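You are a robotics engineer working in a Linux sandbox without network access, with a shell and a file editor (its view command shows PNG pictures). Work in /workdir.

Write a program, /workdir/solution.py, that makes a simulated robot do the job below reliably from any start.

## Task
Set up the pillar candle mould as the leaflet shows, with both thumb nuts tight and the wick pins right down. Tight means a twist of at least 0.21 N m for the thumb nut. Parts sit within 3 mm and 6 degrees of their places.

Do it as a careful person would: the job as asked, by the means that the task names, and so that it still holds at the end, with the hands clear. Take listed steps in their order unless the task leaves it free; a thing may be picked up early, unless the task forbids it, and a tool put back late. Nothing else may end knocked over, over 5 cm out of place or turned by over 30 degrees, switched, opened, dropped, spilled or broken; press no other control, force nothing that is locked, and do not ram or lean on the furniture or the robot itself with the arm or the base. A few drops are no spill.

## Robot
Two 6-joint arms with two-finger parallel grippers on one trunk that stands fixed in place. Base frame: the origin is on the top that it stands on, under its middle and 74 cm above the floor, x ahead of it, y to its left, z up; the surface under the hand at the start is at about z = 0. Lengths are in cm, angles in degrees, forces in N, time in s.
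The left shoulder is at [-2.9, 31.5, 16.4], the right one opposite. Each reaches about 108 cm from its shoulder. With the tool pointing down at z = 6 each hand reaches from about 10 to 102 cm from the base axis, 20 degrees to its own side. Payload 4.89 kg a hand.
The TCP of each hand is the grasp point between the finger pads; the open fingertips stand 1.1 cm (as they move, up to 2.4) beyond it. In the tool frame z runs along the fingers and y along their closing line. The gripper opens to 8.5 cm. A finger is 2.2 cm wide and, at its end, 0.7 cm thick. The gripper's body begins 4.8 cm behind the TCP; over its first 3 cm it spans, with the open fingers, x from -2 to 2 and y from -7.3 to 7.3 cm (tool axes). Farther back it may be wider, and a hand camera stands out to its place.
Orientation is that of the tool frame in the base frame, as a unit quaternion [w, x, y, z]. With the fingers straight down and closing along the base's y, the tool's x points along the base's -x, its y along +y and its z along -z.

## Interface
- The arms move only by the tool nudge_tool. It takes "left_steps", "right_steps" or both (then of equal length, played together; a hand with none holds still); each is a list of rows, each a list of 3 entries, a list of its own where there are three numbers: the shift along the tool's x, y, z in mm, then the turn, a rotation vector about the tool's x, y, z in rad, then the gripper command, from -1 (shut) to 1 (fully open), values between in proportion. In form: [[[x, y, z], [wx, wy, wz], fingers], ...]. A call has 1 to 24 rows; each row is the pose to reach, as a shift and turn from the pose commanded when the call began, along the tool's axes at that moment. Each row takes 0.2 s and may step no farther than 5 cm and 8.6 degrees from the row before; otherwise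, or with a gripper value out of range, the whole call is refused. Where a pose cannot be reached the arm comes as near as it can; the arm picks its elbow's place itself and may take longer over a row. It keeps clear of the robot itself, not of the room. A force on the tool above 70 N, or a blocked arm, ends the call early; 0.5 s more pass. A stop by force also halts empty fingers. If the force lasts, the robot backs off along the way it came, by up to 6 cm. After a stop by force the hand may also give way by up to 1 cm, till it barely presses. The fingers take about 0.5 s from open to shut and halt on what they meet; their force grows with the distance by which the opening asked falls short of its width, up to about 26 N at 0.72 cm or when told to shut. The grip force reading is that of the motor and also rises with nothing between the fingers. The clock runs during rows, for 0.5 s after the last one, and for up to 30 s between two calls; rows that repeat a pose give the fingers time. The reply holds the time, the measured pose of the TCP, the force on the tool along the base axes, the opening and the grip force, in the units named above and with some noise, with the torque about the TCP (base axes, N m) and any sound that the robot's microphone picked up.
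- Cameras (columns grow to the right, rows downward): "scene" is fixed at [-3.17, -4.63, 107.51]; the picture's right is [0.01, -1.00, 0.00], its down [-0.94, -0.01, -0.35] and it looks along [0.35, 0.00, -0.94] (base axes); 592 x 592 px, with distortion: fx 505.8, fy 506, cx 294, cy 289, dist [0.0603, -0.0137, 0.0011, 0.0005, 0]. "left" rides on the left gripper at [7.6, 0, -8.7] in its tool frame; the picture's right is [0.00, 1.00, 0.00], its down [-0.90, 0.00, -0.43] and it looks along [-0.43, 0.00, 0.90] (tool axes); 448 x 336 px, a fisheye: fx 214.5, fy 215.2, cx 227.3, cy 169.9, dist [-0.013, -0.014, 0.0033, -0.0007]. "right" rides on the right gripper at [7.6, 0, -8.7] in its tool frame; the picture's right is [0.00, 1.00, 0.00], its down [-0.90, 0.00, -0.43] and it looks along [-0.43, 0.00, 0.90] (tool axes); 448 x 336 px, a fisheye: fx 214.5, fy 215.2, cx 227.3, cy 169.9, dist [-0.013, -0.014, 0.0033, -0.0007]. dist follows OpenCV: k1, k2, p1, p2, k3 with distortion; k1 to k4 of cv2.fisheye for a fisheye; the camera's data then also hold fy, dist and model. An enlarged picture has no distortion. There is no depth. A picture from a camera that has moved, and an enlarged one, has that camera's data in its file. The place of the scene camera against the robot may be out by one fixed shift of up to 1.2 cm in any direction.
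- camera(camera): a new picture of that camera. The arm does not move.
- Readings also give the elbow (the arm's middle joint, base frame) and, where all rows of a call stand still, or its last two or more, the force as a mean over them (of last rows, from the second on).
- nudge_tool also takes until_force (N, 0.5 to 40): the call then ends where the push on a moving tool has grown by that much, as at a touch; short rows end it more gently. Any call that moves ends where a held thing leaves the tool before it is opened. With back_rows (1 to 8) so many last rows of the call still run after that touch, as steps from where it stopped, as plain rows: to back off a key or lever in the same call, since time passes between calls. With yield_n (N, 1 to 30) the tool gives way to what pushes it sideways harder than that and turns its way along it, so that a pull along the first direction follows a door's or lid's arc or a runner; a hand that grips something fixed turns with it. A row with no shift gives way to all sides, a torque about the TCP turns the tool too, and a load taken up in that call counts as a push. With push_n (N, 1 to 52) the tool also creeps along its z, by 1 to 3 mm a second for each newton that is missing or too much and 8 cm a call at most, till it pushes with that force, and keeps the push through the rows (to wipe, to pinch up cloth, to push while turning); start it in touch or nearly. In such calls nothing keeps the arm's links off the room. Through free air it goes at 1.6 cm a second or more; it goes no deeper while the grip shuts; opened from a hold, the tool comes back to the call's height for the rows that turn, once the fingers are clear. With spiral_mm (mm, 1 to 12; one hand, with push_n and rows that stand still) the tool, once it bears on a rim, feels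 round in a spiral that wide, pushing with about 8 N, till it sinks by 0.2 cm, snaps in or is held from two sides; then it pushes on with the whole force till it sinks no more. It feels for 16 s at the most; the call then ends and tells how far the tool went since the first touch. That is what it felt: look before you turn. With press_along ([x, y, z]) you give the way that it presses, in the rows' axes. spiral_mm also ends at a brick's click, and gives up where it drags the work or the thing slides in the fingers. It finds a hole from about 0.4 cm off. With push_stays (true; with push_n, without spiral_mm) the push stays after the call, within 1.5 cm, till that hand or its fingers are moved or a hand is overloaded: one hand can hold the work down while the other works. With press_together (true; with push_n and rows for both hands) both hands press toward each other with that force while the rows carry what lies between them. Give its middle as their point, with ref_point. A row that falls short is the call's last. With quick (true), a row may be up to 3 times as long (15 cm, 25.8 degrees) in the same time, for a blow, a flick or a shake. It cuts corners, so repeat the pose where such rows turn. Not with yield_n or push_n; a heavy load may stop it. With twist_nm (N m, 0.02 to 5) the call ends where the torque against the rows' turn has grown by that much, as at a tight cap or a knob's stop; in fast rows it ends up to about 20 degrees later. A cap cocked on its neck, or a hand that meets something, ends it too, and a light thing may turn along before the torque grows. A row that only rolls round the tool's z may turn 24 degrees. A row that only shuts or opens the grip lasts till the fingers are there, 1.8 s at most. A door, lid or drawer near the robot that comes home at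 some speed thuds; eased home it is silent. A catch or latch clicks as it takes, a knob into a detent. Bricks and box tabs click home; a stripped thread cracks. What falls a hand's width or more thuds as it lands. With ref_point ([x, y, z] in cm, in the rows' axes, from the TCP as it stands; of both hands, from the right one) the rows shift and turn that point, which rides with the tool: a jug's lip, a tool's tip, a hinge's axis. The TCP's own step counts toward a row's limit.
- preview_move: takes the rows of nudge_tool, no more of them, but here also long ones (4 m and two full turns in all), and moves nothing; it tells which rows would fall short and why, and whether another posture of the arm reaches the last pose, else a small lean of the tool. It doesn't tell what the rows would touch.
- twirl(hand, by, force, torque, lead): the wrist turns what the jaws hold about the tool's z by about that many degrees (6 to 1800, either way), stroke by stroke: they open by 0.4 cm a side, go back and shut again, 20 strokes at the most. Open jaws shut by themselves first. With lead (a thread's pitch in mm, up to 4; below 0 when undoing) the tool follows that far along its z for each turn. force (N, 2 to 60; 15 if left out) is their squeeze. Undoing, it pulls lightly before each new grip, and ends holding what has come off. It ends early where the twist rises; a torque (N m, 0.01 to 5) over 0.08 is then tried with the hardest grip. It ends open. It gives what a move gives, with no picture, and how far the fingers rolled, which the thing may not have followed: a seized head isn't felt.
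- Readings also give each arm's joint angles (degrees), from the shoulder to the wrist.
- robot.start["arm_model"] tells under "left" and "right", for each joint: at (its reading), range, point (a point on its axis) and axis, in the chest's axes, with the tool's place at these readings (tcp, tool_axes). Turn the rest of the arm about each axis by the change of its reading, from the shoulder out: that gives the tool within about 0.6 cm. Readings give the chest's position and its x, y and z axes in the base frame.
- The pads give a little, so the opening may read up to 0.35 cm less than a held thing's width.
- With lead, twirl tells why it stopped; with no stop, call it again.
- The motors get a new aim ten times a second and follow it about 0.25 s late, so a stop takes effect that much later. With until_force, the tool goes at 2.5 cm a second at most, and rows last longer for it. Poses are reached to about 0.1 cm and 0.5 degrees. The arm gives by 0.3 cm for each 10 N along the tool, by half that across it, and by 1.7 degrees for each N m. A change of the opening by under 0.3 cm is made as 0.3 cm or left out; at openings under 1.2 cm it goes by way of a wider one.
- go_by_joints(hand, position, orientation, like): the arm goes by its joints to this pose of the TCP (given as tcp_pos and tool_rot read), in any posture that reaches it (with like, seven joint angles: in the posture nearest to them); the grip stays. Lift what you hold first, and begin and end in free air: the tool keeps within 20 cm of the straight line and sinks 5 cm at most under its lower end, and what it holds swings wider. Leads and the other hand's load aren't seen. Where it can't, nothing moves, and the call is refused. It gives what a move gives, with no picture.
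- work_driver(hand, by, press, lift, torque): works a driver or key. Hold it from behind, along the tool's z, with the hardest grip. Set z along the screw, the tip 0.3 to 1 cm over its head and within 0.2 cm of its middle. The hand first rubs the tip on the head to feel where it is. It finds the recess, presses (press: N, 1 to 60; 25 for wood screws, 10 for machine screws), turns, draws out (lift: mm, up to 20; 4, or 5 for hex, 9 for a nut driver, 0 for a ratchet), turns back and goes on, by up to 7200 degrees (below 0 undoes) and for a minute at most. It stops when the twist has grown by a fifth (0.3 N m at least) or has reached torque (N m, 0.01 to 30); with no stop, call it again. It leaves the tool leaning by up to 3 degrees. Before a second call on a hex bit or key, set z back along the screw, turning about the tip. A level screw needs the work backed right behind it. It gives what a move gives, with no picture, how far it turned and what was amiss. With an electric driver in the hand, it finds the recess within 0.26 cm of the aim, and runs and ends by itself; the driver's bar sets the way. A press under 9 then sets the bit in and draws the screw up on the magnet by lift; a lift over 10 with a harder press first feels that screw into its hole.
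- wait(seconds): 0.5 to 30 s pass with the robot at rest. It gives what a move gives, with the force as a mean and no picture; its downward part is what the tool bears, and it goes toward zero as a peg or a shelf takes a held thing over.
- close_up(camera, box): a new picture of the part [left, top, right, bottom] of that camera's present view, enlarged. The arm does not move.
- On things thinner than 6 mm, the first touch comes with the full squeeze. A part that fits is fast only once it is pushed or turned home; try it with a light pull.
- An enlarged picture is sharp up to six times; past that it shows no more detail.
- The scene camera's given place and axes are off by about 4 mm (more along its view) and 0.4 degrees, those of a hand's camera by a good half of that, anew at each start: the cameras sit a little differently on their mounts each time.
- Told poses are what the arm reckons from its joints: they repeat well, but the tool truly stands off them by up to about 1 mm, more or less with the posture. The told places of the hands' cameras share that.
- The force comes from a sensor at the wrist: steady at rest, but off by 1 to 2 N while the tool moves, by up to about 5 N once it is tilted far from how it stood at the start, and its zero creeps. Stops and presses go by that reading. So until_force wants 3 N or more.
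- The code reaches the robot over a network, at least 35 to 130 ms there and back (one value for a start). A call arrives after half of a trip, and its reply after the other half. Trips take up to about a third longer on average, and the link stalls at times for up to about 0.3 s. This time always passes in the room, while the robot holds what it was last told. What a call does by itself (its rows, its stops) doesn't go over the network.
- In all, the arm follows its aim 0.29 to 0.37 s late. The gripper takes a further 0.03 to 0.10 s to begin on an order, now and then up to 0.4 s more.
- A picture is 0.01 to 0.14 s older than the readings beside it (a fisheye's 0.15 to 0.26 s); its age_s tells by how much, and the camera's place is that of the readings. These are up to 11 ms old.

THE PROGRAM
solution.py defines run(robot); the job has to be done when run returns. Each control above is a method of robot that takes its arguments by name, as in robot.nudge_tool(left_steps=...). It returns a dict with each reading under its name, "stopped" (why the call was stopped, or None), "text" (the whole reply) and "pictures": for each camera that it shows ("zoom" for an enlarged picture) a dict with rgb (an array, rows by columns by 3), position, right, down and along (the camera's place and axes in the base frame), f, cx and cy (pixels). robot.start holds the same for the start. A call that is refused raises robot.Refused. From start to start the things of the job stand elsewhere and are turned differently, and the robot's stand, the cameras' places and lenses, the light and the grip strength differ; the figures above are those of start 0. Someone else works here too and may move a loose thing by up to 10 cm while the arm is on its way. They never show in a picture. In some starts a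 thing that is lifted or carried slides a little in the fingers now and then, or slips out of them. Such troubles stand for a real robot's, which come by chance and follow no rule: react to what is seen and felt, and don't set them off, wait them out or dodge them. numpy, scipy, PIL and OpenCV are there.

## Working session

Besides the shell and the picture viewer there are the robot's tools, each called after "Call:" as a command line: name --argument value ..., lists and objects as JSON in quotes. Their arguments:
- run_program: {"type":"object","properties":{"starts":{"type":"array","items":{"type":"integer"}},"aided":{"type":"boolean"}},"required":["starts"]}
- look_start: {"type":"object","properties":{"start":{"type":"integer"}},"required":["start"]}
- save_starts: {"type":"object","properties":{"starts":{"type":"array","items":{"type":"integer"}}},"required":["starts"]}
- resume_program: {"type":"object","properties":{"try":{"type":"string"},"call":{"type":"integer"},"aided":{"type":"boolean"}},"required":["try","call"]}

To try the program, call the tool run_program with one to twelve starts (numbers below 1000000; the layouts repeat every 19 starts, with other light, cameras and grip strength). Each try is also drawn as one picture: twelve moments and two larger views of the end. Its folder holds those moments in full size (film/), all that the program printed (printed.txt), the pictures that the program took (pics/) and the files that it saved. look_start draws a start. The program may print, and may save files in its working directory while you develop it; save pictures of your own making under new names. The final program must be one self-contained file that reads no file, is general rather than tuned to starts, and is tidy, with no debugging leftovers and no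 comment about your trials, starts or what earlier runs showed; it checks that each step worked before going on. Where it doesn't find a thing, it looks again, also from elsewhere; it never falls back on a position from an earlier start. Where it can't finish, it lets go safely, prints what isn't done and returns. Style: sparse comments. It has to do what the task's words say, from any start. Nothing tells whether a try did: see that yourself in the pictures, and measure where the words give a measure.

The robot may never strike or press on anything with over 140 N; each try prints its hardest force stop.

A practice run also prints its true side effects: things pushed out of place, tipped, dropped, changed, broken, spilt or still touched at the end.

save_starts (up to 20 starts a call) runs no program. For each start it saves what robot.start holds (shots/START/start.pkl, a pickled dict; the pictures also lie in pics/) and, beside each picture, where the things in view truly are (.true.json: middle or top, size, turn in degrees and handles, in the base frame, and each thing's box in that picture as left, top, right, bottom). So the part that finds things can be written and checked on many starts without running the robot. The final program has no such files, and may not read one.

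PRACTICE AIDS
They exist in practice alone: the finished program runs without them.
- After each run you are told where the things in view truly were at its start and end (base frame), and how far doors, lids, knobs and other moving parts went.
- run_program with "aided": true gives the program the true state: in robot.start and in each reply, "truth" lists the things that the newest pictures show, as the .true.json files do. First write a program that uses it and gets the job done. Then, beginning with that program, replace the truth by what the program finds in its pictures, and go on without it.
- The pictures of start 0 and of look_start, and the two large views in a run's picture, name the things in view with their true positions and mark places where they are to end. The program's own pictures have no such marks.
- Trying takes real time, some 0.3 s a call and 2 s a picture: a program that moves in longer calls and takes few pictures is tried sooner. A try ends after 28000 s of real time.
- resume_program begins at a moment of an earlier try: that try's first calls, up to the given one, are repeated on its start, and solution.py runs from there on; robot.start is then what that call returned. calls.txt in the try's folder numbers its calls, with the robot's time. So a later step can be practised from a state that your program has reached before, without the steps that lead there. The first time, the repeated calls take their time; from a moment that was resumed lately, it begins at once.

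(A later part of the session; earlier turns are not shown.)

```bash
cd /workdir; cat dev/p4*.py dev/p5*.py
```

```text
# ---------------------------------------------------------------- the things

CIRCLE = polygon(ROUND)
MOULDS = [("round", ROUND, 2.5, 6.6), ("hexagonal", 6, 2.3, 0.0), ("square", 4, 2.2, -6.6)]
COLOURS = {"round": (214, 15, 0.42, False), "hexagonal": (25, 8, 0.52, False), "square": (127, 28, 0.27, False)}
STUDS = (-11.6, 11.6)
BOARD, PLATE, RECESS, FLANGE, TUBE, BAR, NUT, PIN, STUD = 1.4, 1.6, 0.4, 0.5, 8.5, 0.8, 1.6, 11.2, 12.4
SHANK = 9.47    # the length of a pin under its head
RIM = PLATE - RECESS + FLANGE + TUBE


class Thing:
    """A thing of known shape. Its origin is the middle of its foot, and z its upright axis."""

    def __init__(self, name, shape, fold, margin=0.25, more=(), width=None, low=None, flips=False,
                 tilts=(), floors=(0, BOARD), colour=None, flat=False, distant=None):
        self.name, self.shape, self.fold, self.flips = name, shape, fold, flips
        self.distant = distant or shape     # how it looks from afar
        self.solids = [(h, margin) for h in shape.hulls] + list(more)      # with the room to leave
        self.bounds = Hull(np.vstack([h.points for h, _ in self.solids]))
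        self.width = width      # across the grip
        self.low = low          # the height on it that the fingertips come down to
        self.tilts = tilts      # how it may lie when it doesn't stand
        self.floors = floors    # heights that it may rest on
        self.colour = colour    # hue, its tolerance, least saturation, whether it glares
        self.flat = flat        # other things may lie on it
        self.twins = [turn(Z, 360 * k / fold) for k in range(fold)]
        if flips:
            self.twins += [shift(z=2 * self.bounds.centre[2]) @ turn(Y, 180) @ S for S in self.twins]
        self.pose = None
        self.last = None        # where it was when it went missing
        self.seat = None        # its pose on the base, once it is there
        self.refuted = []       # poses that a closer look didn't bear out

    @property
    def middle(self):
        return apply(self.pose, self.bounds.centre)

    @property
    def kind(self):
        return self.name.split()[-1]

    @property
    def corners(self):
        return self.bounds.centre + self.bounds.half * list(product((-1, 1), repeat=3))

    def lose(self, refuted=False):
        self.refuted += [self.pose] * refuted
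        self.last, self.pose, self.seat = self.middle, None, None

    def resting(self, T, floor):
        """T lowered or raised till the thing touches this height."""
        return shift(z=floor - apply(T, self.bounds.points)[:, 2].min()) @ T

    def level(self, T):
        """T put exactly flat if it is nearly so, else None."""
        axes = [Z, -Z]
        if 90 in self.tilts and self.kind != "nut":
            axes += [T[2, :3] * [1, 1, 0]] if self.fold == ROUND else [S[:3, 1] for S in self.twins]
        up = min(axes, key=lambda a: angle(a, T[2, :3]))
        if np.radians(angle(up, T[2, :3])) * 2 * self.bounds.half.max() > 0.65:
            return None
        centre = pose(self.bounds.centre)
        T = about(T @ centre, align(T[:3, :3] @ up, Z)) @ inv(centre)
        P = min((self.resting(T, floor) for floor in self.floors), key=lambda P: abs(P[2, 3] - T[2, 3]))
        return P if abs(P[2, 3] - T[2, 3]) < 0.45 else T

    def twin(self, T, like):
        """Of the poses that look the same as T, the one that is turned most like the other."""
        return max((T @ S for S in self.twins), key=lambda P: np.trace(P[:3, :3].T @ like[:3, :3]))

    def alike(self, A, B, distance, degrees):
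        """Whether two poses of it are the same within these bounds."""
        off = norm(apply(A, self.bounds.centre) - apply(B, self.bounds.centre))
        return off < distance and apart(self.twin(A, B), B)[1] < degrees + 5 * (self.fold == ROUND)


def make_base():
    outline = oblong(26.86, 8.88, 0.7)
    shape = Shape(0.3).loft(outline, [(0.07, 0, 0.5), (0.07, PLATE - 0.07, 0.5), (0, PLATE, 1)])
    plate = Hull(shape.hulls.pop().points - 0.12 * Z)
    for _, sides, r, x in MOULDS:
        profile = [(r + 0.145, PLATE, 1), (r + 0.045, PLATE - 0.1, 1), (r + 0.045, PLATE - RECESS, 1)]
        shape.loft(polygon(sides), profile, (x, 0), (Z, Z), solid=False)
    for x in STUDS:
        shape.loft(CIRCLE, [(0.28, PLATE + 0.6, 0), (0.28, STUD - 0.3, 0), (0.2, STUD, 1)], (x, 0))
    return Thing("mould base", shape, 1, 0.3, [(plate, 0.05)], floors=[0], flat=True)


def make_seal(name, sides, r):
    outline = polygon(sides)
    shape = Shape(0.15).loft(outline, [(r, 0, 0.5), (r, 0.42, 1)])
    shape.loft(outline, [(r - 0.24, 0.42, 0.5), (r - 0.24, 1.44, 1), (r - 0.44, 1.76, 1)], ends=(Z, Z))
    shape.hole(CIRCLE, 0.7, 1.76)
    return Thing(name + " seal", shape, sides, width=2 * r - 0.48, low=0.53,
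                 tilts=(24, 180), colour=COLOURS[name])


def make_tube(name, sides, r):
    outline = polygon(sides)
    near, far = [Shape(0.21).loft(outline, [(r + blur, 0, 1), (r + blur, TUBE, 1)], sides=0.5)
                 .hole(outline, r - 0.17 - blur, TUBE).hole(outline, r - 0.17 - blur, 0, up=-1)
                 for blur in (0, 0.06)]
    return Thing(name + " tube", near, sides, width=2 * r, low=5.4, flips=True, tilts=[90], distant=far)


def make_bar():
    shape = Shape(0.2).loft(oblong(25.6, 2.0, 0.4), [(0, 0, 0.7), (0, BAR - 0.08, 0.7), (-0.08, BAR, 1)])
    for x, wide, narrow in [(x, 0.5, 0.36) for x in STUDS] + [(m[3], 0.34, 0.2) for m in MOULDS]:
        shape.loft(CIRCLE, [(wide, BAR, 3), (narrow, BAR - 0.14, 0)], (x, 0), (Z, Z), solid=False)
    return Thing("clamp bar", shape, 2, 0.1, width=2.0, low=0.12, flips=True,
                 tilts=[90], floors=(0, BOARD, 2.6))


def make_nut():
    shape = Shape(0.1).loft(CIRCLE, [(0.8, 0, 0.5), (0.8, 0.55, 0)], sides=0)
    shape.loft(polygon(12), [(1.355, 0.55, 1), (1.355, NUT - 0.08, 1), (1.275, NUT, 1)])
    return Thing("thumb nut", shape.hole(CIRCLE, 0.375, NUT), 12, width=2.71, low=0.45,
                 tilts=(45, 90, 180), colour=(46, 11, 0.42, True))


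def make_pin():
    shape = Shape(0.1).loft(CIRCLE, [(0.15, 0, 4), (0.15, SHANK, 0)], sides=0.5)
    shape.loft(CIRCLE, [(0.684, SHANK, 1), (0.684, 10.975, 1), (0.5, PIN, 1)])
    return Thing("wick pin", shape, ROUND, width=1.4, low=9.75,
                 tilts=[87], floors=(0, 1.55), colour=(1, 11, 0.42, False))


def make_board():
    return Shape(1.0).loft(oblong(28, 24, 1.2), [(0, 0, 0.5), (0, BOARD, 1)])


def make_tube_board():
    return Thing("tube board", make_board(), 2, 0.06, floors=[0], flat=True)


def make_clamp_board():
    shape = make_board().loft(oblong(17.6, 3, 0.1), [(0, BOARD, 0), (0, 4.9, 1)], (1.9, -7.45), sides=0)
    blocks = [(box((x - 0.6, x + 0.6), (5.4, 10.6), (0, 2.55)), 0.06) for x in (-9, 9)]
    return Thing("clamp board", shape, 1, 0.1, blocks, floors=[0], flat=True)


def make_leaflet():
    shape = Shape(1.0).loft(lambda x: np.array([[x, -21], [9.65, -21], [9.65, 21], [x, 21]]),
                            [(-9.65, 0, 1), (4.3, 26.5, 1)])
    return Thing("leaflet", shape, 1, 0.6, floors=[0])


def make_basket():
    shape = Shape(1.0).loft(oblong(22, 29, 1.5), [(0, 0, 0.5), (0, 9, 1)])
    return Thing("basket", shape, 2, 0.45, [(box((-8.5, 8.5), (-12, 12), (9, 13.5)), 0.45)], floors=[0])


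# ---------------------------------------------------------------- moving

class Mishap(Exception):
    """A step went wrong in a way that another attempt may mend."""


PICTURE = (448, 336)
BALL = unit([p for p in product((-1, 0, 1), repeat=3) if any(p)]) * 1.08


@lru_cache(maxsize=None)
def fixtures(right, left):
    """The room, with the wall and the shelf at these y."""
    return [(np.eye(4), box(*spans), margin) for *spans, margin in [
        ((-50, 150), (-150, 150), (-10, 0), 0.06),      # table
        ((69, 100), (-150, 150), (0, 150), 0.6),        # walls
        ((-50, 150), (-150, right), (0, 150), 0.6),
        ((34, 100), (left, 150), (0, 150), 0.6),        # shelf
        ((-12, 6.8), (-4, 4), (0, 12), 0.8),            # camera stand
        ((-30, 0.5), (-2, 2), (0, 150), 0.8)]]


def between(A, B, step=1.0):
    """Poses along the straight way from A to B, without A."""
    distance, degrees = apart(A, B)
    d = untwist(inv(A) @ B)
    count = int(max(distance, degrees / 3) / step) + 1
    return [A @ twist(d * k / count) for k in range(1, count + 1)]


def beads(links):
    """Balls (centre, radius) that cover these links."""
    return np.vstack([np.c_[np.linspace(a, b, round(norm(b - a) / 4) + 2),
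                            np.full(round(norm(b - a) / 4) + 2, r)] for a, b, r in links])


def separation(hull, frames, halves):
    """A lower bound of the distance from a hull to each box (frame, half sizes)."""
    axes, centres = frames[:, :3, :3], frames[:, :3, 3]
    reach = (np.abs(hull.normals @ axes) * halves[:, None]).sum(2)
    local = (hull.points - centres[:, None]) @ axes
    return np.maximum((centres @ hull.normals.T + hull.offsets - reach).max(1),
                      (np.maximum(local.min(1), -local.max(1)) - halves).max(1))


class Arm:
    def __init__(self, robot, side):
        self.robot, self.side = robot, side
        self.linkage = Linkage(robot.start, side)
        self.mount = np.eye(4)      # the hand camera's true pose in its told one
        self.lens = robot.start["pictures"][side]
        self.eye = inv(self.read(robot.start).tool) @ View(self.lens, self.mount).told
        self.aloft = upright((36, 10 * self.linkage.sign, 28))
        self.opening = OPEN
        self.load = None            # the thing that is held
        self.grip = None            # its pose in the tool frame
        self.calibrated = self.parked = False

    def read(self, reply):
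        w, *v = reply[self.side + "_tool_rot"]
        self.tool = pose(reply[self.side + "_tcp_pos"], Rotation.from_quat([*v, w]).as_matrix())
        self.q = np.delete(reply[self.side + "_joint angles"], 2)
        self.gap = reply[self.side + "_finger_gap"]
        self.force = np.array(reply[self.side + "_contact_force"])
        self.stopped, self.text = reply["stopped"], reply["text"]
        return self

    def take_in(self, reply):
        """Read a reply, and see that what should be in the hand still is."""
        self.read(reply)
        if self.load:
            self.load.pose = self.tool @ self.grip
            if self.gap < 0.4:
                thing, self.load = self.load, None
                thing.lose()
                raise Mishap(f"the {thing.name} is not in the hand")

    def hand(self, gap=None):
        gap = max(self.gap, self.opening) if gap is None else gap
        return hand(round(float(np.clip(gap, 0, OPEN)), 1))

    def solids(self):
        links = self.linkage.chain(self.q)[1]
        return ([(np.eye(4), Hull(np.vstack([a + r * BALL, b + r * BALL])), 2.0) for a, b, r in links]
                + [(self.tool, h, 2.0) for h in self.hand()])

    def clearance(self, path, solids, gap=None, load=None, extra=0.0):
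        """The least room that the arm, with a load (thing, grip), has along these tool poses.
        It counts in each solid's margins beyond the one that is needed: below zero is too near."""
        joints = [self.linkage.joints(T) for T in path]
        if any(q is None for q in joints):
            return -np.inf
        pieces = [(np.eye(4), h) for h in self.hand(gap)] + ([(load[1], load[0].bounds)] if load else [])
        frames = np.array(path)[:, None] @ np.array([T @ pose(h.centre) for T, h in pieces])
        halves = np.array([h.half for _, h in pieces])
        least, balls = 3.0, []
        for q, boxes in zip(joints[::-2], frames[::-2]):
            links = self.linkage.chain(q)[1]
            own = beads([links[0], (*links[1][:2], 6.5), links[2], links[4]])
            local = (own[:, :3] - boxes[:, None, :3, 3]) @ boxes[:, :3, :3]
            room = norm(np.maximum(np.abs(local) - halves[:, None], 0), axis=2) - own[:, 3]
            least = min(least, room.min() / 1.5 - 1)
            balls.append(beads(links[1:]))
        balls = np.vstack(balls)
        frames, halves = frames.reshape(-1, 4, 4), np.tile(halves, (len(path), 1))
        for T, hull, margin in solids:
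            back = inv(T)
            points = apply(back, balls[:, :3])
            near = hull.at_least(points) - balls[:, 3] < 3
            if near.any():
                room = (np.maximum(hull.distance(points[near]), hull.at_least(points[near])) - balls[near, 3]).min()
                least = min(least, room / max(margin, 0.6) - 1)
            near = hull.at_least(apply(back, frames[:, :3, 3])) - norm(halves, axis=1) < 4 * margin + extra
            if near.any():
                room = separation(hull, back @ frames[near], halves[near]).min()
                least = min(least, (room - extra) / margin - 1)
        return least

    def swings(self, A, B):
        """Two ways from A to B: on a straight line, and as the joints would go."""
        a, b = self.linkage.joints(A), self.linkage.joints(B)
        count = int(max(apart(A, B)[0], np.abs(a - b).max() / 1.5)) + 1
        shares = np.arange(1, count + 1) / count
        curved = [self.linkage.chain(a + k * (b - a))[0] for k in shares]
        return [pose(A[:3, 3] + k * (B - A)[:3, 3], T[:3, :3]) for k, T in zip(shares, curved)], curved

    def play(self, rows, **options):
        """Send the tool through these poses, one to a row."""
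        fingers = float(np.clip(2 * self.opening / OPEN - 1, -1, 1))
        for i in range(0, len(rows), 24):
            steps = [untwist(inv(self.tool) @ T) for T in rows[i:i + 24]]
            steps = [[(d[:3] * 10).tolist(), d[3:].tolist(), fingers] for d in steps]
            self.take_in(self.robot.nudge_tool(**{self.side + "_steps": steps}, **options))
            if self.stopped:
                break
        return self.stopped

    def follow(self, path, pace=3.5):
        """Go along a fine path, starting and ending gently."""
        rows, last, stride = [], self.tool, 1.0
        for i, T in enumerate(path):
            ahead = apart(last, path[i + 1]) if i + 1 < len(path) else (np.inf, 0)
            if max(ahead[0], ahead[1] / 2) > min(stride, pace, 1 + 0.5 * (len(path) - i)):
                rows.append(T)
                last, stride = T, stride + 1.0
        if self.play(rows):
            raise Mishap(f"the {self.side} arm {self.stopped}")

    def go(self, T, pace=3.5):
        self.follow(between(self.tool, T), pace)

    def feel(self, T, force=6.0, step=0.25):
        """Go slowly toward T; tells whether something was touched."""
        return bool(self.play(between(self.tool, T, step), until_force=force))

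    def press(self, direction, force, rows=6, **options):
        along = (self.tool[:3, :3].T @ direction).tolist()
        self.play([self.tool] * rows, push_n=force, press_along=along, **options)

    def fingers(self, opening):
        self.opening = min(opening, OPEN)
        self.play([self.tool] * 2)

    def rest(self):
        self.take_in(self.robot.wait(seconds=0.5))

    def tiles(self, low, high, size):
        """One view of this part of the picture, made of enlarged squares."""
        spots = [np.linspace(a, b - size, int(np.ceil((b - a - size) / (0.86 * size))) + 1) if b - a > size
                 else [np.clip((a + b - size) / 2, 0, n - size)] for a, b, n in zip(low, high, PICTURE)]
        boxes = [[int(x), int(y), int(x) + size, int(y) + size] for y in spots[1] for x in spots[0]]
        zooms = [self.robot.close_up(camera=self.side, box=b)["pictures"]["zoom"] for b in boxes]
        zooms = [dict(z, cx=z["cx"] - 0.5, cy=z["cy"] - 0.5) for z in zooms]
        return View(stitch(zooms) if len(zooms) > 1 else zooms[0], self.mount,
                    [(self.tool, h) for h in self.hand(self.gap)[:-2]])

    def panorama(self):
        self.rest()
        view = self.tiles((58, 6), (396, 286), 126)
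        view.blinds += [(T, hull) for T, hull, _ in self.solids()[:3]]
        if self.load:
            view.blinds += [(self.load.pose, hull) for hull in self.load.shape.hulls]
        return view

    def look(self, thing, T, border=0.8):
        """An enlarged view of a thing that is expected at pose T."""
        corners = thing.corners + border * np.sign(thing.corners - thing.bounds.centre)
        points = np.vstack([np.linspace(a, b, 5) for a, b in product(corners, corners)])
        uv = lens(self.lens, apply(inv(self.tool @ self.eye @ self.mount) @ T, points))
        low, high = [end.clip((20, 0), (428, 290)) for end in (uv.min(0), uv.max(0))]
        return self.tiles(low, high, int(np.clip(max(high - low) + 1, 80, 170)))
```

```bash
cd /workdir; cat dev/p6*.py dev/p7*.py
```

```text
# ---------------------------------------------------------------- finding

class Sketch:
    """A wide view boiled down to where edges of each direction, and each hue, are near."""

    SHRINK, WAYS = 2, 12

    def __init__(self, view):
        self.view = view
        gx, gy = [cv2.Sobel(view.tone, -1, *d, scale=1 / 8) for d in ((1, 0), (0, 1))]
        way = (gx * gx - gy * gy).sum(2) + 2j * (gx * gy).sum(2)
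        way = cv2.GaussianBlur(np.dstack([way.real, way.imag]), (0, 0), 1.5)
        size, way = norm(way, axis=2), np.arctan2(way[..., 1], way[..., 0])
        strength = size / (size + (0.8 * EDGE) ** 2)
        height, width = size.shape
        uv = np.mgrid[:height:8, :width:8][::-1].reshape(2, -1).T
        rays = np.c_[(uv - [view.picture["cx"], view.picture["cy"]]) / view.f, np.ones(len(uv))]
        free = view.clear(apply(view.camera, 25 * rays)).reshape(-1, len(range(0, width, 8)))
        free = cv2.erode(free.astype(np.uint8), np.ones((3, 3)))
        self.free = self.small(np.kron(free, np.ones((8, 8)))[:height, :width] * view.picture.get("valid", 1))
        layers = []
        for k in range(self.WAYS):
            layer = strength * np.maximum(np.cos(way - 2 * np.pi * k / self.WAYS), 0) ** 2
            layer = cv2.dilate(self.small(layer), cv2.getStructuringElement(cv2.MORPH_ELLIPSE, (5, 5)))
            layers.append(cv2.GaussianBlur(layer, (0, 0), 1.2))
        busy = cv2.blur(np.mean(layers, axis=0), (15, 15))
        self.layers = ((np.array(layers) - busy) * self.free).astype(np.float16)
        self.hsv = cv2.cvtColor(self.small(view.rgb / 255), cv2.COLOR_RGB2HSV)

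    def small(self, image):
        return cv2.resize(image.astype(np.float32), None, fx=1 / self.SHRINK, fy=1 / self.SHRINK,
                          interpolation=cv2.INTER_AREA)

    def cells(self, points):
        uv = self.view.project(points) / self.SHRINK + 0.25
        return (uv[..., 1].clip(0, self.free.shape[0] - 1).astype(int),
                uv[..., 0].clip(0, self.free.shape[1] - 1).astype(int))

    def tinted(self, colour):
        hue, tolerance, saturation, shiny = colour
        off = np.abs((self.hsv[..., 0] - hue + 180) % 360 - 180)
        mask = (off < tolerance) & (self.hsv[..., 1] > saturation) & (self.hsv[..., 2] > 0.15)
        if shiny:
            mask |= (self.hsv[..., 2] > 0.95) & (self.hsv[..., 1] < saturation)
        mask = cv2.morphologyEx(mask.astype(np.float32), cv2.MORPH_OPEN, np.ones((2, 2)))
        return cv2.dilate(mask, np.ones((7, 7))) * self.free

    def support(self, shape, T, offsets, count=48):
        """For the shape at T shifted by each small offset: the edges found, and the share in sight."""
        rows = shape.seen(apply(inv(T), self.view.camera[:3, 3]), shape.sparse)
        if not len(rows):
            return np.zeros((2, len(offsets)))
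        total = np.cumsum(rows[:, 13])
        rows = rows[np.searchsorted(total, (np.arange(count) + 0.5) / count * total[-1])]
        points = apply(T, rows[:, :3])
        du, dv = (self.view.project(points + 0.01 * rows[:, 3:6] @ T[:3, :3].T) - self.view.project(points)).T
        ways = np.round(np.arctan2(du, -dv) / np.pi * self.WAYS).astype(int) % self.WAYS
        v, u = self.cells(points + offsets[:, None])
        return np.array([self.layers[ways, v, u].mean(1, dtype=float), self.free[v, u].mean(1)])


def stances(thing, tilt):
    """Poses on the table, with the middle over the origin, that cover the ways to rest with this tilt."""
    length, _, height = thing.bounds.half
    long, lying = thing.fold == 2, abs(tilt - 90) < 10
    if tilt % 180 == 0:
        span, arm, rolls = 360 / thing.fold, max(length, 2.5), [0]
    elif lying:
        span, arm, rolls = 180 if thing.flips else 360, max(length, height, 2.5), [0]
    else:
        span, arm = 360, length if long else max(height * np.sin(np.radians(tilt)), 1.1)
        rolls = [90] if long else np.arange(0, 360 / thing.fold, 30)
    for yaw, roll in product(np.arange(0, span, 50 / arm), rolls):
        yield thing.resting(turn(Z, yaw) @ turn(X, tilt) @ turn(Z, roll) @ pose(-thing.bounds.centre), 0)


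def candidates(thing, sketches, grid, tilt, count):
    """The likeliest poses of a thing that rests on one of these points."""
    masks = [s.tinted(thing.colour) for s in sketches] if thing.colour else None
    found = []
    for T in stances(thing, tilt):
        spots = grid
        if masks:
            cells = [s.cells(grid + apply(T, thing.solids[-1][0].centre)) for s in sketches]
            hits = sum(m[c] for m, c in zip(masks, cells))
            spots = grid[hits > 0.55 * sum(s.free[c] for s, c in zip(sketches, cells))]
        blocks = np.floor(spots / [14, 14, 4]) @ [1, 100, 10000]
        for block in np.unique(blocks):
            near = spots[blocks == block]
            centre = near.mean(0)
            edges, sight = sum(s.support(thing.distant, pose(centre) @ T, near - centre) for s in sketches)
            merit = edges / (sight + 0.5)
            for _ in range(4):
                k = np.argmax(merit)
                found.append((merit[k], pose(near[k]) @ T))
                merit[norm((near - near[k]) * [1, 1, 2], axis=1) < 2.5] = -1
    chosen = []
    for merit, T in sorted(found, key=lambda f: -f[0]):
        if merit > 0.12 and len(chosen) < count and not any(thing.alike(T, P, 1.2, 14) for P in chosen):
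            chosen.append(T)
    return chosen


def sight(thing, T, view, blinds):
    """The share of a thing at pose T that is in plain view."""
    return view.clear(apply(T, thing.shape.sparse[::5, :3]), blinds).mean()


def refine(thing, T, views, blinds):
    """Fit a rough pose to the wide views that show it best; gives the score and the pose."""
    def worth(view):
        return sight(thing, T, view, blinds) / norm(view.camera[:3, 3] - T[:3, 3])

    views, shape = sorted(views, key=worth)[-3:], thing.distant
    spread = (0.5, 0.5, 0.5, 7, 7, 8) if thing.width else (0.5, 0.5, 0.1, 0.1, 0.1, 3)
    T, quality = fit(shape, T, views, spread, (0.8, 0.4, 0.15), blinds)
    if quality > 0.3:
        T, quality = fit(shape, T, views, spread, (0.4, 0.15), blinds)
    flat = thing.level(T)
    if flat is not None and quality > 0.3:
        T, quality = fit(shape, flat, views, (0.3, 0.3, 0.1, 0, 0, 4), (0.25, 0.15), blinds)
    seen = sum(sight(thing, T, view, blinds) for view in views)
    return score(shape, T, views, blinds, slack=1.5) * min(1, 0.4 + 0.4 * seen), T


def footings(thing, area, others, fallen):
    """Points in the area (x0, x1, y0, y1) that a thing may rest on."""
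    plan = np.mgrid[area[0]:area[1]:0.6, area[2]:area[3]:0.6, :1].reshape(3, -1).T
    grid = [plan + floor * Z for floor in thing.floors]
    for T, hull in [(t.pose, hull) for t in others for hull in t.shape.hulls if fallen]:
        top = apply(T, hull.points)[:, 2].max()
        if BOARD + 0.5 < top < STUD + 0.5:
            over = hull.distance(apply(inv(T), plan + apply(T, hull.centre)[2] * Z)) < 1.0
            grid.append(plan[over] + top * Z)
    grid = np.vstack(grid)
    for T, hull in [(t.pose, hull) for t in others for hull in t.shape.hulls if not t.flat]:
        grid = grid[hull.distance(apply(inv(T), grid + 1.2 * Z)) > 0.4]
    return grid


def spot(thing, sketches, area, others, count=1, fallen=False):
    """Likely (score, pose) for so many things of this sort; one that has fallen may lean any way."""
    grid = footings(thing, area, others, fallen)
    views = [s.view for s in sketches]
    blinds = [(t.pose, h) for t in others for h in t.shape.hulls if not t.flat]
    odd = [t for t in (8, 16, 24, 36, 50, 68, 110, 155) if t < 90 or not thing.flips] if fallen else []
    found = []
    for tilt in dict.fromkeys((0, *thing.tilts, *odd)):
        handicap = 0.12 if tilt > 100 else 0.02 if tilt else 0
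        for T in candidates(thing, sketches, grid, tilt, count + (2 if thing.colour else 6)):
            quality, T = refine(thing, T, views, blinds)
            found.append((quality - handicap, T))
        if count == 1 and any(quality > 0.62 for quality, _ in found):
            break
    return found


# ---------------------------------------------------------------- the bench

TABLE = (6, 58, -66, 66)
AREAS = {"mould base": (16, 48, -22, 26), "leaflet": (48, 70, -18, 18), "basket": (48, 72, 26, 58),
         "tube board": (22, 46, 10, 50), "clamp board": (22, 46, -48, -6),
         "left": (8, 56, 0, 64), "right": (8, 56, -64, 10)}
# All but the last on the left keep that arm's shoulder from sweeping over the table.
LOOKOUTS = {"left": [(38, 2, 0), (36, 13, 90), (30, 14, 135), (48, 11, 60), (38, 32, 0), (32, 40, 140)],
            "right": [(38, -28, 0), (32, -16, -90), (30, -30, -140), (36, -2, 0), (40, -42, -60)]}
PARKS = {"left": [(50, 34, 36), (42, 34, 36), (42, 26, 40)], "right": [(32, -42, 34), (34, -36, 34), (36, -29, 36)]}
SURE = 0.42     # the score from which a thing counts as found
THERE = 0.29    # the score from which it counts as still there
SAG = 3.5       # room to leave under what is carried


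class Bench:
    """What stands where, and the ways to move and look among it."""

    def __init__(self, robot):
        self.robot = robot
        self.arms = self.left, self.right = Arm(robot, "left"), Arm(robot, "right")
        self.arm = self.left        # the one at work
        balls = beads([link for arm in self.arms for link in arm.linkage.chain(arm.q)[1]])
        self.span = [min(balls[:, 1] - balls[:, 3]) - 1.5, max(56, *(balls[:, 1] + balls[:, 3] + 1.5))]
        self.base, self.bar = make_base(), make_bar()
        self.seals = [make_seal(*m[:3]) for m in MOULDS]
        self.tubes = [make_tube(*m[:3]) for m in MOULDS]
        self.nuts = [make_nut() for _ in STUDS]
        self.pins = [make_pin() for _ in MOULDS]
        self.parts = [*self.seals, *self.tubes, self.bar, *self.nuts, *self.pins]
        self.boards = [make_tube_board(), make_clamp_board()]
        self.props = [make_leaflet(), make_basket(), *self.boards]

    @property
    def idle(self):
        return self.right if self.arm is self.left else self.left

    def known(self, *but):
        return [t for t in (self.base, *self.parts, *self.props)
                if t.pose is not None and t not in (*but, self.arm.load)
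                and (t.seat is None or self.base.pose is not None)]

    def loose(self, *but):
        return [t for t in self.known(*but) if t.width and t.seat is None]

    def blinds(self, *but):
        held = [self.arm.load] if self.arm.load not in (None, *but) else []
        return [(t.pose, h) for t in self.known(*but) + held for h, _ in t.solids]

    def solids(self, *but):
        """What not to touch. The room is as wide as the arms stood at first, or as the boards tell."""
        things = [(t.pose, h, margin if t.seat is None else 0.05)
                  for t in self.known(*but) for h, margin in t.solids]
        middles = [t.pose[1, 3] + y for t, y in zip(self.boards, (-29, 29)) if t.pose is not None]
        ends = self.span + ([max(middles) - 65, min(middles) + 64] if middles else [])
        return fixtures(round(min(ends)), round(max(ends))) + things + self.idle.solids()

    def gaps(self, points, *but):
        """How far each point is from the nearest known thing."""
        return np.min([h.distance(apply(inv(t.pose), points)) for t in self.known(*but) for h, _ in t.solids]
                      + [np.full(len(points), np.inf)], axis=0)

    def put_at(self, thing, T):
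        """Note a thing's pose; what is seated goes with the base."""
        thing.pose = T
        if thing is self.base:
            for t in self.parts:
                if t.seat is not None:
                    t.pose = T @ t.seat

    def route(self, A, B, load=None, slack=0.0):
        """A free way between two tool poses with a load (thing, grip), as low as may be."""
        arm, solids = self.arm, self.solids(load and load[0])

        def room(path, extra=0.0):
            return arm.clearance(path, solids, load and load[0].width, load, extra)

        def rise(T, level, detour):
            outward, inward = unit([(T[:3, 3] - arm.linkage.shoulder) * [1, 1, 0], [36 - T[0, 3], -T[1, 3], 0]])
            need = min(-slack, room([T]) - 0.1)
            for step in [0 * Z] + [k * way for k in (6, 12, 20) for way in (-T[:3, 2], outward, inward)]:
                P = pose(step) @ T
                top = shift(z=max(0, level - P[2, 3])) @ P
                leg = [T] + between(T, P) + between(P, top) + between(top, pose(detour * inward) @ top)
                if room(leg[-1:]) >= 0 and room(leg) >= need:
                    return leg

        if room([B]) < -0.5 or arm.linkage.joints(A) is None:
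            return None
        for lift, detour in [(k, 0) for k in (0, 2, 4, 7, 10, 14, 19, 25)] + [(10, 14), (19, 14)]:
            up, down = [rise(T, min(A[2, 3], B[2, 3]) + lift, detour) for T in (A, B)]
            if up and down:
                extra, sag = (0.8, SAG if load else 0) if lift < 19 else (0.2, 0)
                for across in arm.swings(up[-1], down[-1]):
                    if room(across, extra) >= 0 and (not sag or room([shift(z=-sag) @ T for T in across]) >= -1):
                        return up + across + down[::-1]
        return None

    def travel(self, *choices):
        """Go to the first of these poses that there is a way to; tells whether there was."""
        arm = self.arm
        load = arm.load and (arm.load, arm.grip)
        for slack, via, B in product((0, 0.45), (False, True), choices):
            legs = [self.route(arm.aloft if via else arm.tool, B, load, slack)]
            if via and legs[0]:
                legs.insert(0, self.route(arm.tool, arm.aloft, load, slack))
            if all(legs):
                arm.parked = False
                for leg in legs:
                    arm.follow(leg, 2.5 if load else 4.0)
                return True
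        return False

    def reach(self, *choices):
        if not self.travel(*choices):
            raise Mishap(f"no free way for the {self.arm.side} arm")

    def park(self):
        if not self.arm.parked:
            self.arm.opening = OPEN
            self.reach(*[upright(at) for at in PARKS[self.arm.side]])
            self.arm.parked = True

    def use(self, arm):
        """Make room for this arm to work."""
        self.arm = self.right if arm is self.left else self.left
        self.park()
        self.arm = arm
        if not arm.calibrated and self.base.pose is not None:
            self.calibrate()

    def calibrate(self):
        """Find how the hand camera sits, from views of the base with the wrist rolled."""
        arm, base, views = self.arm, self.base, []
        at = np.r_[base.pose[:2, 3].clip((24, -12), (38, 10)), 24]
        for yaw in (0, 100, -100):
            self.reach(upright(at, yaw * arm.linkage.sign))
            arm.rest()
            views.append(arm.look(base, base.pose))
        T, mount, quality = fit_mount(base.shape, base.pose, views, self.blinds(base))
        if quality < 0.35:
            base.lose(refuted=True)
            raise Mishap("the base isn't where it was")
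        self.put_at(base, T)
        arm.mount, arm.calibrated = mount, True

    def watch(self, thing, spread, reaches=(0.6, 0.25, 0.1), axes=np.eye(3)):
        """Look at a thing where it is expected; gives its pose and the score of the fit."""
        view = self.arm.look(thing, thing.pose, reaches[0] + 0.2)
        return fit(thing.shape, thing.pose, [view], spread, reaches, self.blinds(thing), axes)

    def update(self, thing, doubt=0.4):
        """Take a closer look at a thing that rests somewhere."""
        flat = thing.level(thing.pose)
        spin = 12 * doubt if thing.bounds.half.max() < 8 else 3 * doubt
        if flat is not None:
            self.put_at(thing, flat)
            spin *= thing.fold != ROUND or abs(flat[2, 2]) < 0.5
            T, quality = self.watch(thing, (doubt, doubt, 0.12, 0.1, 0.1, spin))
        else:
            spread = (doubt, doubt, doubt, spin, spin, spin * (thing.fold != ROUND))
            T, quality = self.watch(thing, spread, axes=thing.pose[:3, :3])
        if quality < THERE:
            thing.lose(refuted=True)
            raise Mishap(f"the {thing.name} isn't where it was")
        self.put_at(thing, T)

    def review(self, thing):
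        """See that the things round this one haven't been moved."""
        view = self.arm.panorama()
        near = [t for t in self.loose(thing) if norm(t.middle - thing.middle) < 20]
        gone = [t for t in near if sight(t, t.pose, view, self.blinds(t)) > 0.7 and
                fit(t.shape, t.pose, [view], (0.3, 0.3, 0.2, 2, 2, 3), (0.5, 0.2), self.blinds(t))[1] < 0.27]
        for t in gone:
            t.lose(refuted=True)
        if gone:
            raise Mishap(f"the {gone[0].name} isn't where it was")

    def glance(self, lookouts, height=33):
        """Wide views from those of these (x, y, yaw) that the arm can get to."""
        if not self.arm.load:
            self.arm.opening = OPEN
        return [Sketch(self.arm.panorama()) for x, y, yaw in lookouts
                if self.travel(upright((x, y, height), yaw))]

    def doubt(self, thing, T):
        """What speaks against a pose: it is afloat or sunk in something, or was found wrong before."""
        points = apply(T, thing.shape.sparse[:, :3])
        gap = min(points[:, 2].min(), self.gaps(points).min())
        racked = thing in self.pins and T[2, 2] > 0.9
        misfit = 0 if racked or not thing.width else max(0, abs(gap) - 0.35)
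        return 0.6 * misfit + 0.1 * sum(thing.alike(T, P, 1.0, 15) for P in thing.refuted)

    def identify(self, things, sketches, area=None, fallen=False):
        """Give these things the poses that the views bear out best, each to one thing only.
        Gives those of them that want a closer look."""
        finds, unsure = [], []
        for name in dict.fromkeys(t.name for t in things if t.pose is None and sketches):
            same = [t for t in things if t.name == name and t.pose is None]
            where = area or AREAS.get(name, AREAS[self.arm.side])
            spots = spot(same[0], sketches, where, self.known(), len(same), fallen)
            finds += [(quality - self.doubt(t, T), T, t) for quality, T in spots for t in same]
        for quality, T, thing in sorted(finds, key=lambda f: -f[0]):
            middle = apply(T, thing.bounds.centre)
            taken = thing.width and any(h.distance(apply(inv(t.pose), middle)) < 0.3
                                        for t in self.known() if t.width for h in t.shape.hulls)
            if thing.pose is None and quality > (0.28 if thing.colour else SURE) and not taken:
                self.put_at(thing, T)
                if quality < 0.6 and not thing.colour:
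                    unsure.append(thing)
        return unsure

    def above(self, point):
        """The place nearest to this point that the hand can look down from."""
        shoulder = self.arm.linkage.shoulder[:2]
        out = point[:2] - shoulder
        return np.clip(shoulder + unit(out) * max(norm(out), 29), (12, -46), (46, 52))

    def confirm(self, things):
        """Look at these things from nearer by; those that aren't there go missing."""
        for thing in things:
            at, sign = (*self.above(thing.middle), 24), self.arm.linkage.sign
            if self.travel(*[upright(at, yaw * sign) for yaw in (0, 60, 120, -60)]):
                self.arm.rest()
                view = self.arm.look(thing, thing.pose, 1.5)
                quality, T = refine(thing, thing.pose, [view], self.blinds(thing))
                if quality > 0.4:
                    thing.pose = T
                elif sight(thing, T, view, self.blinds(thing)) > 0.7:
                    thing.lose(refuted=True)

    def survey(self):
        """Look over this arm's side of the table."""
        arm, lookouts = self.arm, LOOKOUTS[self.arm.side]
        props, parts = (self.props[:3], self.parts[:6]) if arm is self.left else (self.props[3:], self.parts[6:])
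        sketches = self.glance(lookouts[:3])
        self.identify([self.base, props[-1]], sketches)
        self.right.parked = False   # the board tells how much room that arm has
        self.use(arm)
        for sketch in sketches:
            sketch.view.mount = arm.mount
        self.identify(props, sketches)
        if arm is self.left:
            sketches += self.glance(lookouts[3:-1])
            self.identify(props, sketches)
        self.confirm(self.identify(parts, sketches))
        if any(t.pose is None for t in (self.base, *parts)):
            self.identify([self.base, *parts], sketches + self.glance(lookouts[len(sketches):]))

    def search(self, thing):
        """Look for a thing round where it was, and then all over the table."""
        arm, sketches = self.arm, []
        if thing.last is not None:
            x, y = thing.last[:2]
            sketches = self.glance([(*self.above(thing.last), yaw * arm.linkage.sign) for yaw in (0, 120, -110)], 26)
            self.identify([thing], sketches, (max(x - 15, 6), min(x + 15, 64), y - 15, y + 15), bool(thing.width))
        for lookouts in LOOKOUTS[arm.side][:3], LOOKOUTS[arm.side][3:]:
            if thing.pose is None:
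                sketches += self.glance(lookouts)
                self.identify([thing], sketches, TABLE)
```

```bash
cd /workdir; sed -n 1,300p dev/p8*.py
```

```text
# ---------------------------------------------------------------- the job

HOVER = 5.0     # how far the hand stands off a grip before it goes in
PLAY = 1.2      # how much wider than a thing the fingers open
PITCHES = (0, *[s * p for p in (10, 20, 30, 45, 55, 70, 90, 120, 135, 150, 165) for s in (1, -1)], 180)
ATTEMPTS = 12
THREAD = 1.0    # mm a turn
SNUG, TIGHT = 0.15, 0.33    # N m
DROP = 1.0      # how far short of home a pin is let go


def grip_for(thing, pitch):
    """The thing's pose in the tool frame when the hand takes it with this lean."""
    if abs(pitch) > 90:     # for one that is upside down
        return grip_for(thing, np.sign(pitch) * 180 - pitch) @ shift(z=2 * thing.bounds.centre[2]) @ turn(Y, 180)
    if abs(pitch) == 45 and thing.kind == "pin":    # for one that lies
        return inv(upright((0, 0, SHANK), 0, pitch) @ shift(-0.3 * np.sign(pitch), 0, -tip(thing.width)))
    corner = 0.9 * np.clip(pitch / 30, -1, 1)
    rise = (1.1 - abs(corner)) * np.sin(np.radians(abs(pitch)))
    depth = np.clip(abs(pitch) / 45 - 1, 0, 1) * min(1.2, thing.width / 2 - 0.3)
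    return inv(upright((0, 0, thing.low + rise), 0, pitch) @ shift(corner, 0, depth - tip(thing.width)))


def grips(thing):
    """All the grips on a thing with their costs, the cheapest first."""
    variants = [(0, np.eye(4))]
    if thing.name == "hexagonal tube":      # across its corners, for when it lies
        variants += [(6, turn(Z, 30))]
    if thing.kind == "bar":
        variants += [(3, shift(4)), (3, shift(-4))]
    return cheapest([(abs(p) / 20 + max(0, abs(p) - 45) / 5 + cost, grip_for(thing, p) @ variant)
                     for p, (cost, variant) in product(PITCHES, variants)])


def cheapest(options):
    return sorted(options, key=lambda option: option[0])


def lean(grip):
    """The angle between a held thing's axis and the fingers."""
    return angle(grip[:3, 2], -Z)


class Job(Bench):
    def __init__(self, robot):
        super().__init__(robot)
        self.troubles = 0       # mishaps in this step
        self.misses = 0         # tries to seat the held thing
        self.surveyed = set()
        self.chance = np.random.default_rng(0)
        # For each part: where it sits on the base, and how far above that it begins to go in.
        xs = [m[3] for m in MOULDS]
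        self.goals = {self.bar: (shift(z=RIM), STUD - RIM)}
        self.goals.update({t: (shift(x, 0, PLATE - RECESS), RECESS) for t, x in zip(self.seals, xs)})
        self.goals.update({t: (shift(x, 0, RIM - TUBE), 1.3) for t, x in zip(self.tubes, xs)})
        self.goals.update({t: (shift(x, 0, STUD - NUT / 2), NUT / 2) for t, x in zip(self.nuts, STUDS)})
        self.goals.update({t: (shift(x, 0, RIM + BAR - SHANK + DROP), SHANK - DROP)
                           for t, x in zip(self.pins, xs)})

    def ease(self, thing, T, grip, solids):
        """The room that the hand has to take or leave a thing at T; below zero it isn't free."""
        tool = T @ inv(grip)
        way = [tool @ shift(z=-k) for k in np.arange(0, HOVER + 0.5)] + [shift(z=3) @ tool]
        room = self.arm.clearance(way, solids + [(T, h, 0.02) for h in thing.shape.hulls], thing.width + PLAY)
        return min(room, self.arm.clearance([tool], solids, thing.width)) if room >= 0 else room

    def ways(self, thing, place, grip, but=(), count=1):
        """Of the poses that are the same as this place, the best for this grip, as (cost, pose)."""
        options = []
        for T in [place @ S for S in thing.twins]:
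            tool = T @ inv(grip)
            q = self.arm.linkage.joints(tool) if tool[2, 2] < -0.45 else None
            if q is not None:
                options.append((angle(tool[:3, 2], -Z) / 20 + (abs(q[5]) / 150) ** 2
                                + self.chance.random() * max(0, self.troubles - 1) / 2, T))
        solids, found = self.solids(thing, *but), []
        for cost, T in cheapest(options):
            if len(found) >= count and cost > found[count - 1][0]:
                break
            room = self.ease(thing, T, grip, solids)
            if room >= 0:
                found = cheapest(found + [(cost + 1 / (room + 0.5) - 1 / 3.5, T)])
        return found[:count]

    def seatings(self, thing, grip):
        if lean(grip) > (50 if thing in self.pins else 35):
            return []
        return self.ways(thing, self.base.pose @ self.goals[thing][0], grip, count=3)

    def plans(self, thing, to_seat, but=()):
        """Ways (cost, pose, grip) to take a thing, the best first."""
        found = []
        for least, grip in grips(thing):
            while found and found[0][0] < least:
                yield found.pop(0)
            takes = self.ways(thing, thing.pose, grip, but, 3)
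            if takes and to_seat:
                least += min([5] + [cost for cost, _ in self.seatings(thing, grip)])
            found = cheapest(found + [(cost + least, T, grip) for cost, T in takes])
        yield from found

    def plan(self, thing, to_seat):
        """The best (pose, grip) to take a thing with that the arm can get to and away from."""
        arm = self.arm
        for _, T, grip in islice(self.plans(thing, to_seat), 12):
            arm.opening, tool, load = thing.width + PLAY, T @ inv(grip), (thing, grip)
            if self.route(arm.tool, tool @ shift(z=-HOVER)) and self.route(self.lifted(tool, load), arm.aloft, load):
                return T, grip
        return None

    def fetch(self, thing, due):
        """Pick up a thing, or else a part that is in the way of it."""
        for arm in sorted(self.arms, key=lambda a: norm(thing.middle - a.linkage.shoulder) - 15 * (a is self.arm)):
            self.use(arm)
            plan = self.plan(thing, thing is due)
            if plan:
                return self.take(thing, *plan)
            ideal = list(islice(self.plans(thing, False, self.loose()), 3))
            for t in self.loose(thing):
                solids = [(t.pose, *solid) for solid in t.solids]
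                if any(self.ease(thing, T, grip, solids) < 0 for _, T, grip in ideal):
                    plan = self.plan(t, False)
                    if plan:
                        return self.take(t, *plan)
        for arm in (self.arm, self.idle):
            self.use(arm)
            if self.drag(thing):
                return
        thing.lose()
        raise Mishap(f"the hands can't get at the {thing.name}")

    def slides(self, thing):
        """Free shifts over the table for a thing, those that leave it the most room first."""
        lying = abs(thing.pose[2, 2]) < 0.8
        ways = [turn(Z, a)[:3, 0] for a in range(0, 360, 20)]
        if thing.fold == ROUND and lying:       # it would roll from under the finger
            ways = [unit(s * thing.pose[:3, 2] * [1, 1, 0]) for s in (1, -1)]
        points, found = apply(thing.pose, thing.shape.sparse[::3, :3]), []
        for way in ways:
            for k in range(1, 15):
                if self.gaps(points + k * way + 0.3 * Z, thing).min() < -0.1:
                    break
                end = thing.middle + k * way
                inside = min(end[0] - 17, 52 - end[0], *[norm((end - a.linkage.shoulder)[:2]) - 27 for a in self.arms])
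                room = min(self.gaps(end[None] * [1, 1, 0] + 6 * Z, thing)[0], 10) + min(inside, 0)
                if k > 3 and k % 2 == 0:
                    found.append((k / 8 - room + self.chance.random() * self.troubles / 2, k * way))
        return [step for _, step in cheapest(found)]

    def drag(self, thing):
        """Draw a thing that can't be gripped into the open under a fingertip; tells whether there was a way."""
        arm, solids = self.arm, self.solids(thing)
        axis = np.argmax(thing.bounds.half)
        spots = [thing.middle + k * thing.pose[:3, axis] for k in ((0, 8, -8) if thing is self.bar else (0,))]
        if thing in self.pins:
            spots = [apply(thing.pose, (PIN - 0.9) * Z)]
        for step, spot, lean, yaw in product(self.slides(thing)[:12:2], spots, (0, 25, -25, 45, -45), range(0, 360, 30)):
            column = spot + np.arange(6, 0, -0.1)[:, None] * Z
            inside = np.min([h.distance(apply(inv(thing.pose), column)) for h in thing.shape.hulls], axis=0) < 0
            tool = upright(column[np.argmax(inside)] + 0.1 * Z, yaw, lean) @ shift(np.sign(lean), 0, -tip(0))
            way = between(shift(z=2.5) @ tool, tool) + between(tool, pose(step) @ tool)
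            if arm.clearance(way[::2], solids, 0) >= 0 and arm.clearance(way, solids, 0) >= 0:
                arm.opening = 0
                if self.travel(shift(z=2.5) @ tool):
                    arm.feel(shift(z=-1) @ tool, 4)
                    arm.play(between(arm.tool, pose(step) @ arm.tool, 0.7), push_n=5,
                             press_along=(-arm.tool[2, :3]).tolist())
                    thing.pose = pose(step) @ thing.pose
                    thing.lose()
                    self.lift()
                    return True
        return False

    def approach(self, thing, T, grip):
        """Bring the open fingers round a thing, looking at it on the way."""
        arm = self.arm
        thing.pose, arm.opening = T, thing.width + PLAY
        back = T @ inv(grip) @ shift(z=-HOVER)
        self.reach(shift(z=max(0, 15 - back[2, 3])) @ back, back)
        arm.rest()
        self.update(thing)
        if self.troubles < 4 and thing.seat is None:
            self.review(thing)
        for away in (HOVER, 0):
            if self.ease(thing, thing.pose, grip, self.solids(thing)) < -0.6:
                raise Mishap(f"no room round the {thing.name}")
            tool = thing.pose @ inv(grip)
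            arm.go(tool @ shift(z=-max(away, 3)), 2.0)
            if not away and arm.feel(tool) and apart(arm.tool, tool)[0] > 0.3:
                raise Mishap(f"the fingers met something by the {thing.name}")
            arm.rest()
            self.update(thing, 0.2)
        arm.go(thing.pose @ inv(grip))

    def take(self, thing, T, grip):
        arm = self.arm
        self.approach(thing, T, grip)
        arm.load, arm.grip, thing.seat, self.misses = thing, grip, None, 0
        arm.fingers(0)
        self.lift()

    def lifted(self, tool, load):
        """The first pose straight above this one where the hand and its load are clear."""
        arm, solids, gap = self.arm, self.solids(load and load[0]), load and load[0].width
        poses = [shift(z=k) @ tool for k in np.arange(1.5, 13)]
        poses[1:] = takewhile(lambda T: arm.clearance([T], [], gap, load) >= 0, poses[1:])
        return next((T for T in poses if arm.clearance([T], solids, gap, load, 0.3) >= 0), poses[0])

    def lift(self):
        arm = self.arm
        arm.go(self.lifted(arm.tool, arm.load and (arm.load, arm.grip)), 1.2)

    def regard(self):
        """See how the held thing sits in the fingers; tells whether it was seen."""
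        arm, thing = self.arm, self.arm.load
        arm.rest()
        squash = np.diag([1, min(1, arm.gap / thing.width) if thing in self.seals else 1, 1, 1])
        pads, spin = arm.tool @ shift(z=1.5), 1.5 * (thing.fold != ROUND)

        def attempt(view, slip, spread, reaches, handicap):
            T, quality = fit(thing.shape, pads @ slip @ inv(pads) @ thing.pose @ squash, [view], spread,
                             reaches, self.blinds(thing), pads[:3, :3], pads[:3, 3])
            return quality - handicap, T @ inv(squash)

        view, wide = arm.look(thing, thing.pose, 1.2), ((0.6, 0.1, 0.6, 2, 12, spin), (1.2, 0.6, 0.25, 0.1), 0.05)
        fits = [attempt(view, np.eye(4), (0.2, 0.1, 0.2, 1.2, 3, spin), (0.5, 0.25, 0.1), 0),
                attempt(view, np.eye(4), *wide)]
        if max(quality for quality, _ in fits) < 0.45:
            view = arm.look(thing, thing.pose, 4.0)
            fits += [attempt(view, shift(x, 0, z) @ turn(Y, tilt), *wide)
                     for x, z, tilt in product((0, -1, 1), (0, 1.2, 2.4), (0, -16, 16, -32, 32))]
        quality, T = max(fits, key=lambda f: f[0])
        if quality > THERE:
            thing.pose, arm.grip = T, inv(arm.tool) @ T
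        return quality > THERE

    def release(self):
        """Let go and draw back."""
        arm, thing = self.arm, self.arm.load
        arm.load = None
        arm.fingers(max(arm.gap, thing.width) + PLAY)
        arm.go(arm.tool @ shift(z=-HOVER), 1.5)
        arm.rest()

    def aim(self, thing, seat):
        """Look at what a part goes into; gives the pose of its seat."""
        self.update(self.base, 0.3)
        if thing in self.pins:
            T, quality = self.watch(self.bar, (0.1, 0.1, 0.1, 0.3, 0.3, 0.3), (0.3, 0.1))
            if quality > SURE:
                return T @ inv(self.bar.seat) @ seat
        return self.base.pose @ seat

    def insert(self, thing, T):
        """Line the held thing up over its seat and push it home."""
        arm, entry, pin = self.arm, self.goals[thing][1], thing in self.pins
        seat = inv(self.base.pose) @ T
        aside = shift(*self.chance.normal(size=2) * 0.04 * self.misses)
        self.misses += 1
        for _ in range(5):
            seen = self.regard()
            T = self.aim(thing, seat)
            if not seen or self.ease(thing, T, arm.grip, self.solids()) < -0.6:
                raise Mishap(f"the {thing.name} has shifted in the fingers")
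            tool = aside @ shift(z=entry + 0.35) @ T @ inv(arm.grip)
            distance, degrees = apart(tool @ arm.grip, thing.pose)
            arm.go(tool, 1.0)
            if distance < 0.15 and degrees < 1.0:
                break
        arm.feel(shift(z=-entry - (0.35 if pin else 0.75)) @ tool, 4 if pin else 6)
        for force in {"seal": (15, 30, 48), "tube": (15, 30, 48), "pin": ()}.get(thing.kind, (8,)):
            arm.press(-Z, force)
            if not 0.2 < thing.pose[2, 3] - T[2, 3] < max(entry - 0.1, 0.45):
                break
        if not -0.5 < thing.pose[2, 3] - T[2, 3] < (1.0 if pin else 0.26):
            raise Mishap(f"the {thing.name} didn't go in")
        self.release()
        if not self.check(thing, seat):
            raise Mishap(f"the {thing.name} isn't seated")

    def check(self, thing, seat):
        """Look whether a thing is on this seat, and note where it is."""
        pin, T = thing in self.pins, self.base.pose @ seat
        thing.pose = T
        thing.pose, quality = self.watch(thing, (0.2, 0.2, 0.6 if pin else 0.3, 2, 2, 3 * (thing.fold != ROUND)))
        if quality < 0.36:
            thing.lose()
        elif thing.alike(thing.pose, T, DROP + 0.4 if pin else 0.3, 5) and thing.pose[2, 3] < T[2, 3] + 0.3:
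            thing.pose, thing.seat = T, seat
            self.base.distant = self.base.distant.plus(thing.distant, seat)
        return thing.seat is not None

    def check_under(self, thing):
        """Look whether a nut or pin that slipped out over its seat has dropped onto it."""
        seat, at = self.goals[thing][0], thing.last * [1, 1, 0]
        if norm((at - (self.base.pose @ seat)[:3, 3])[:2]) < 1.0 and not self.arm.load:
            self.arm.opening = 4
            if self.travel(*[upright(at + 19 * Z, yaw) for yaw in (0, 45, -45, 90, -90)]):
```

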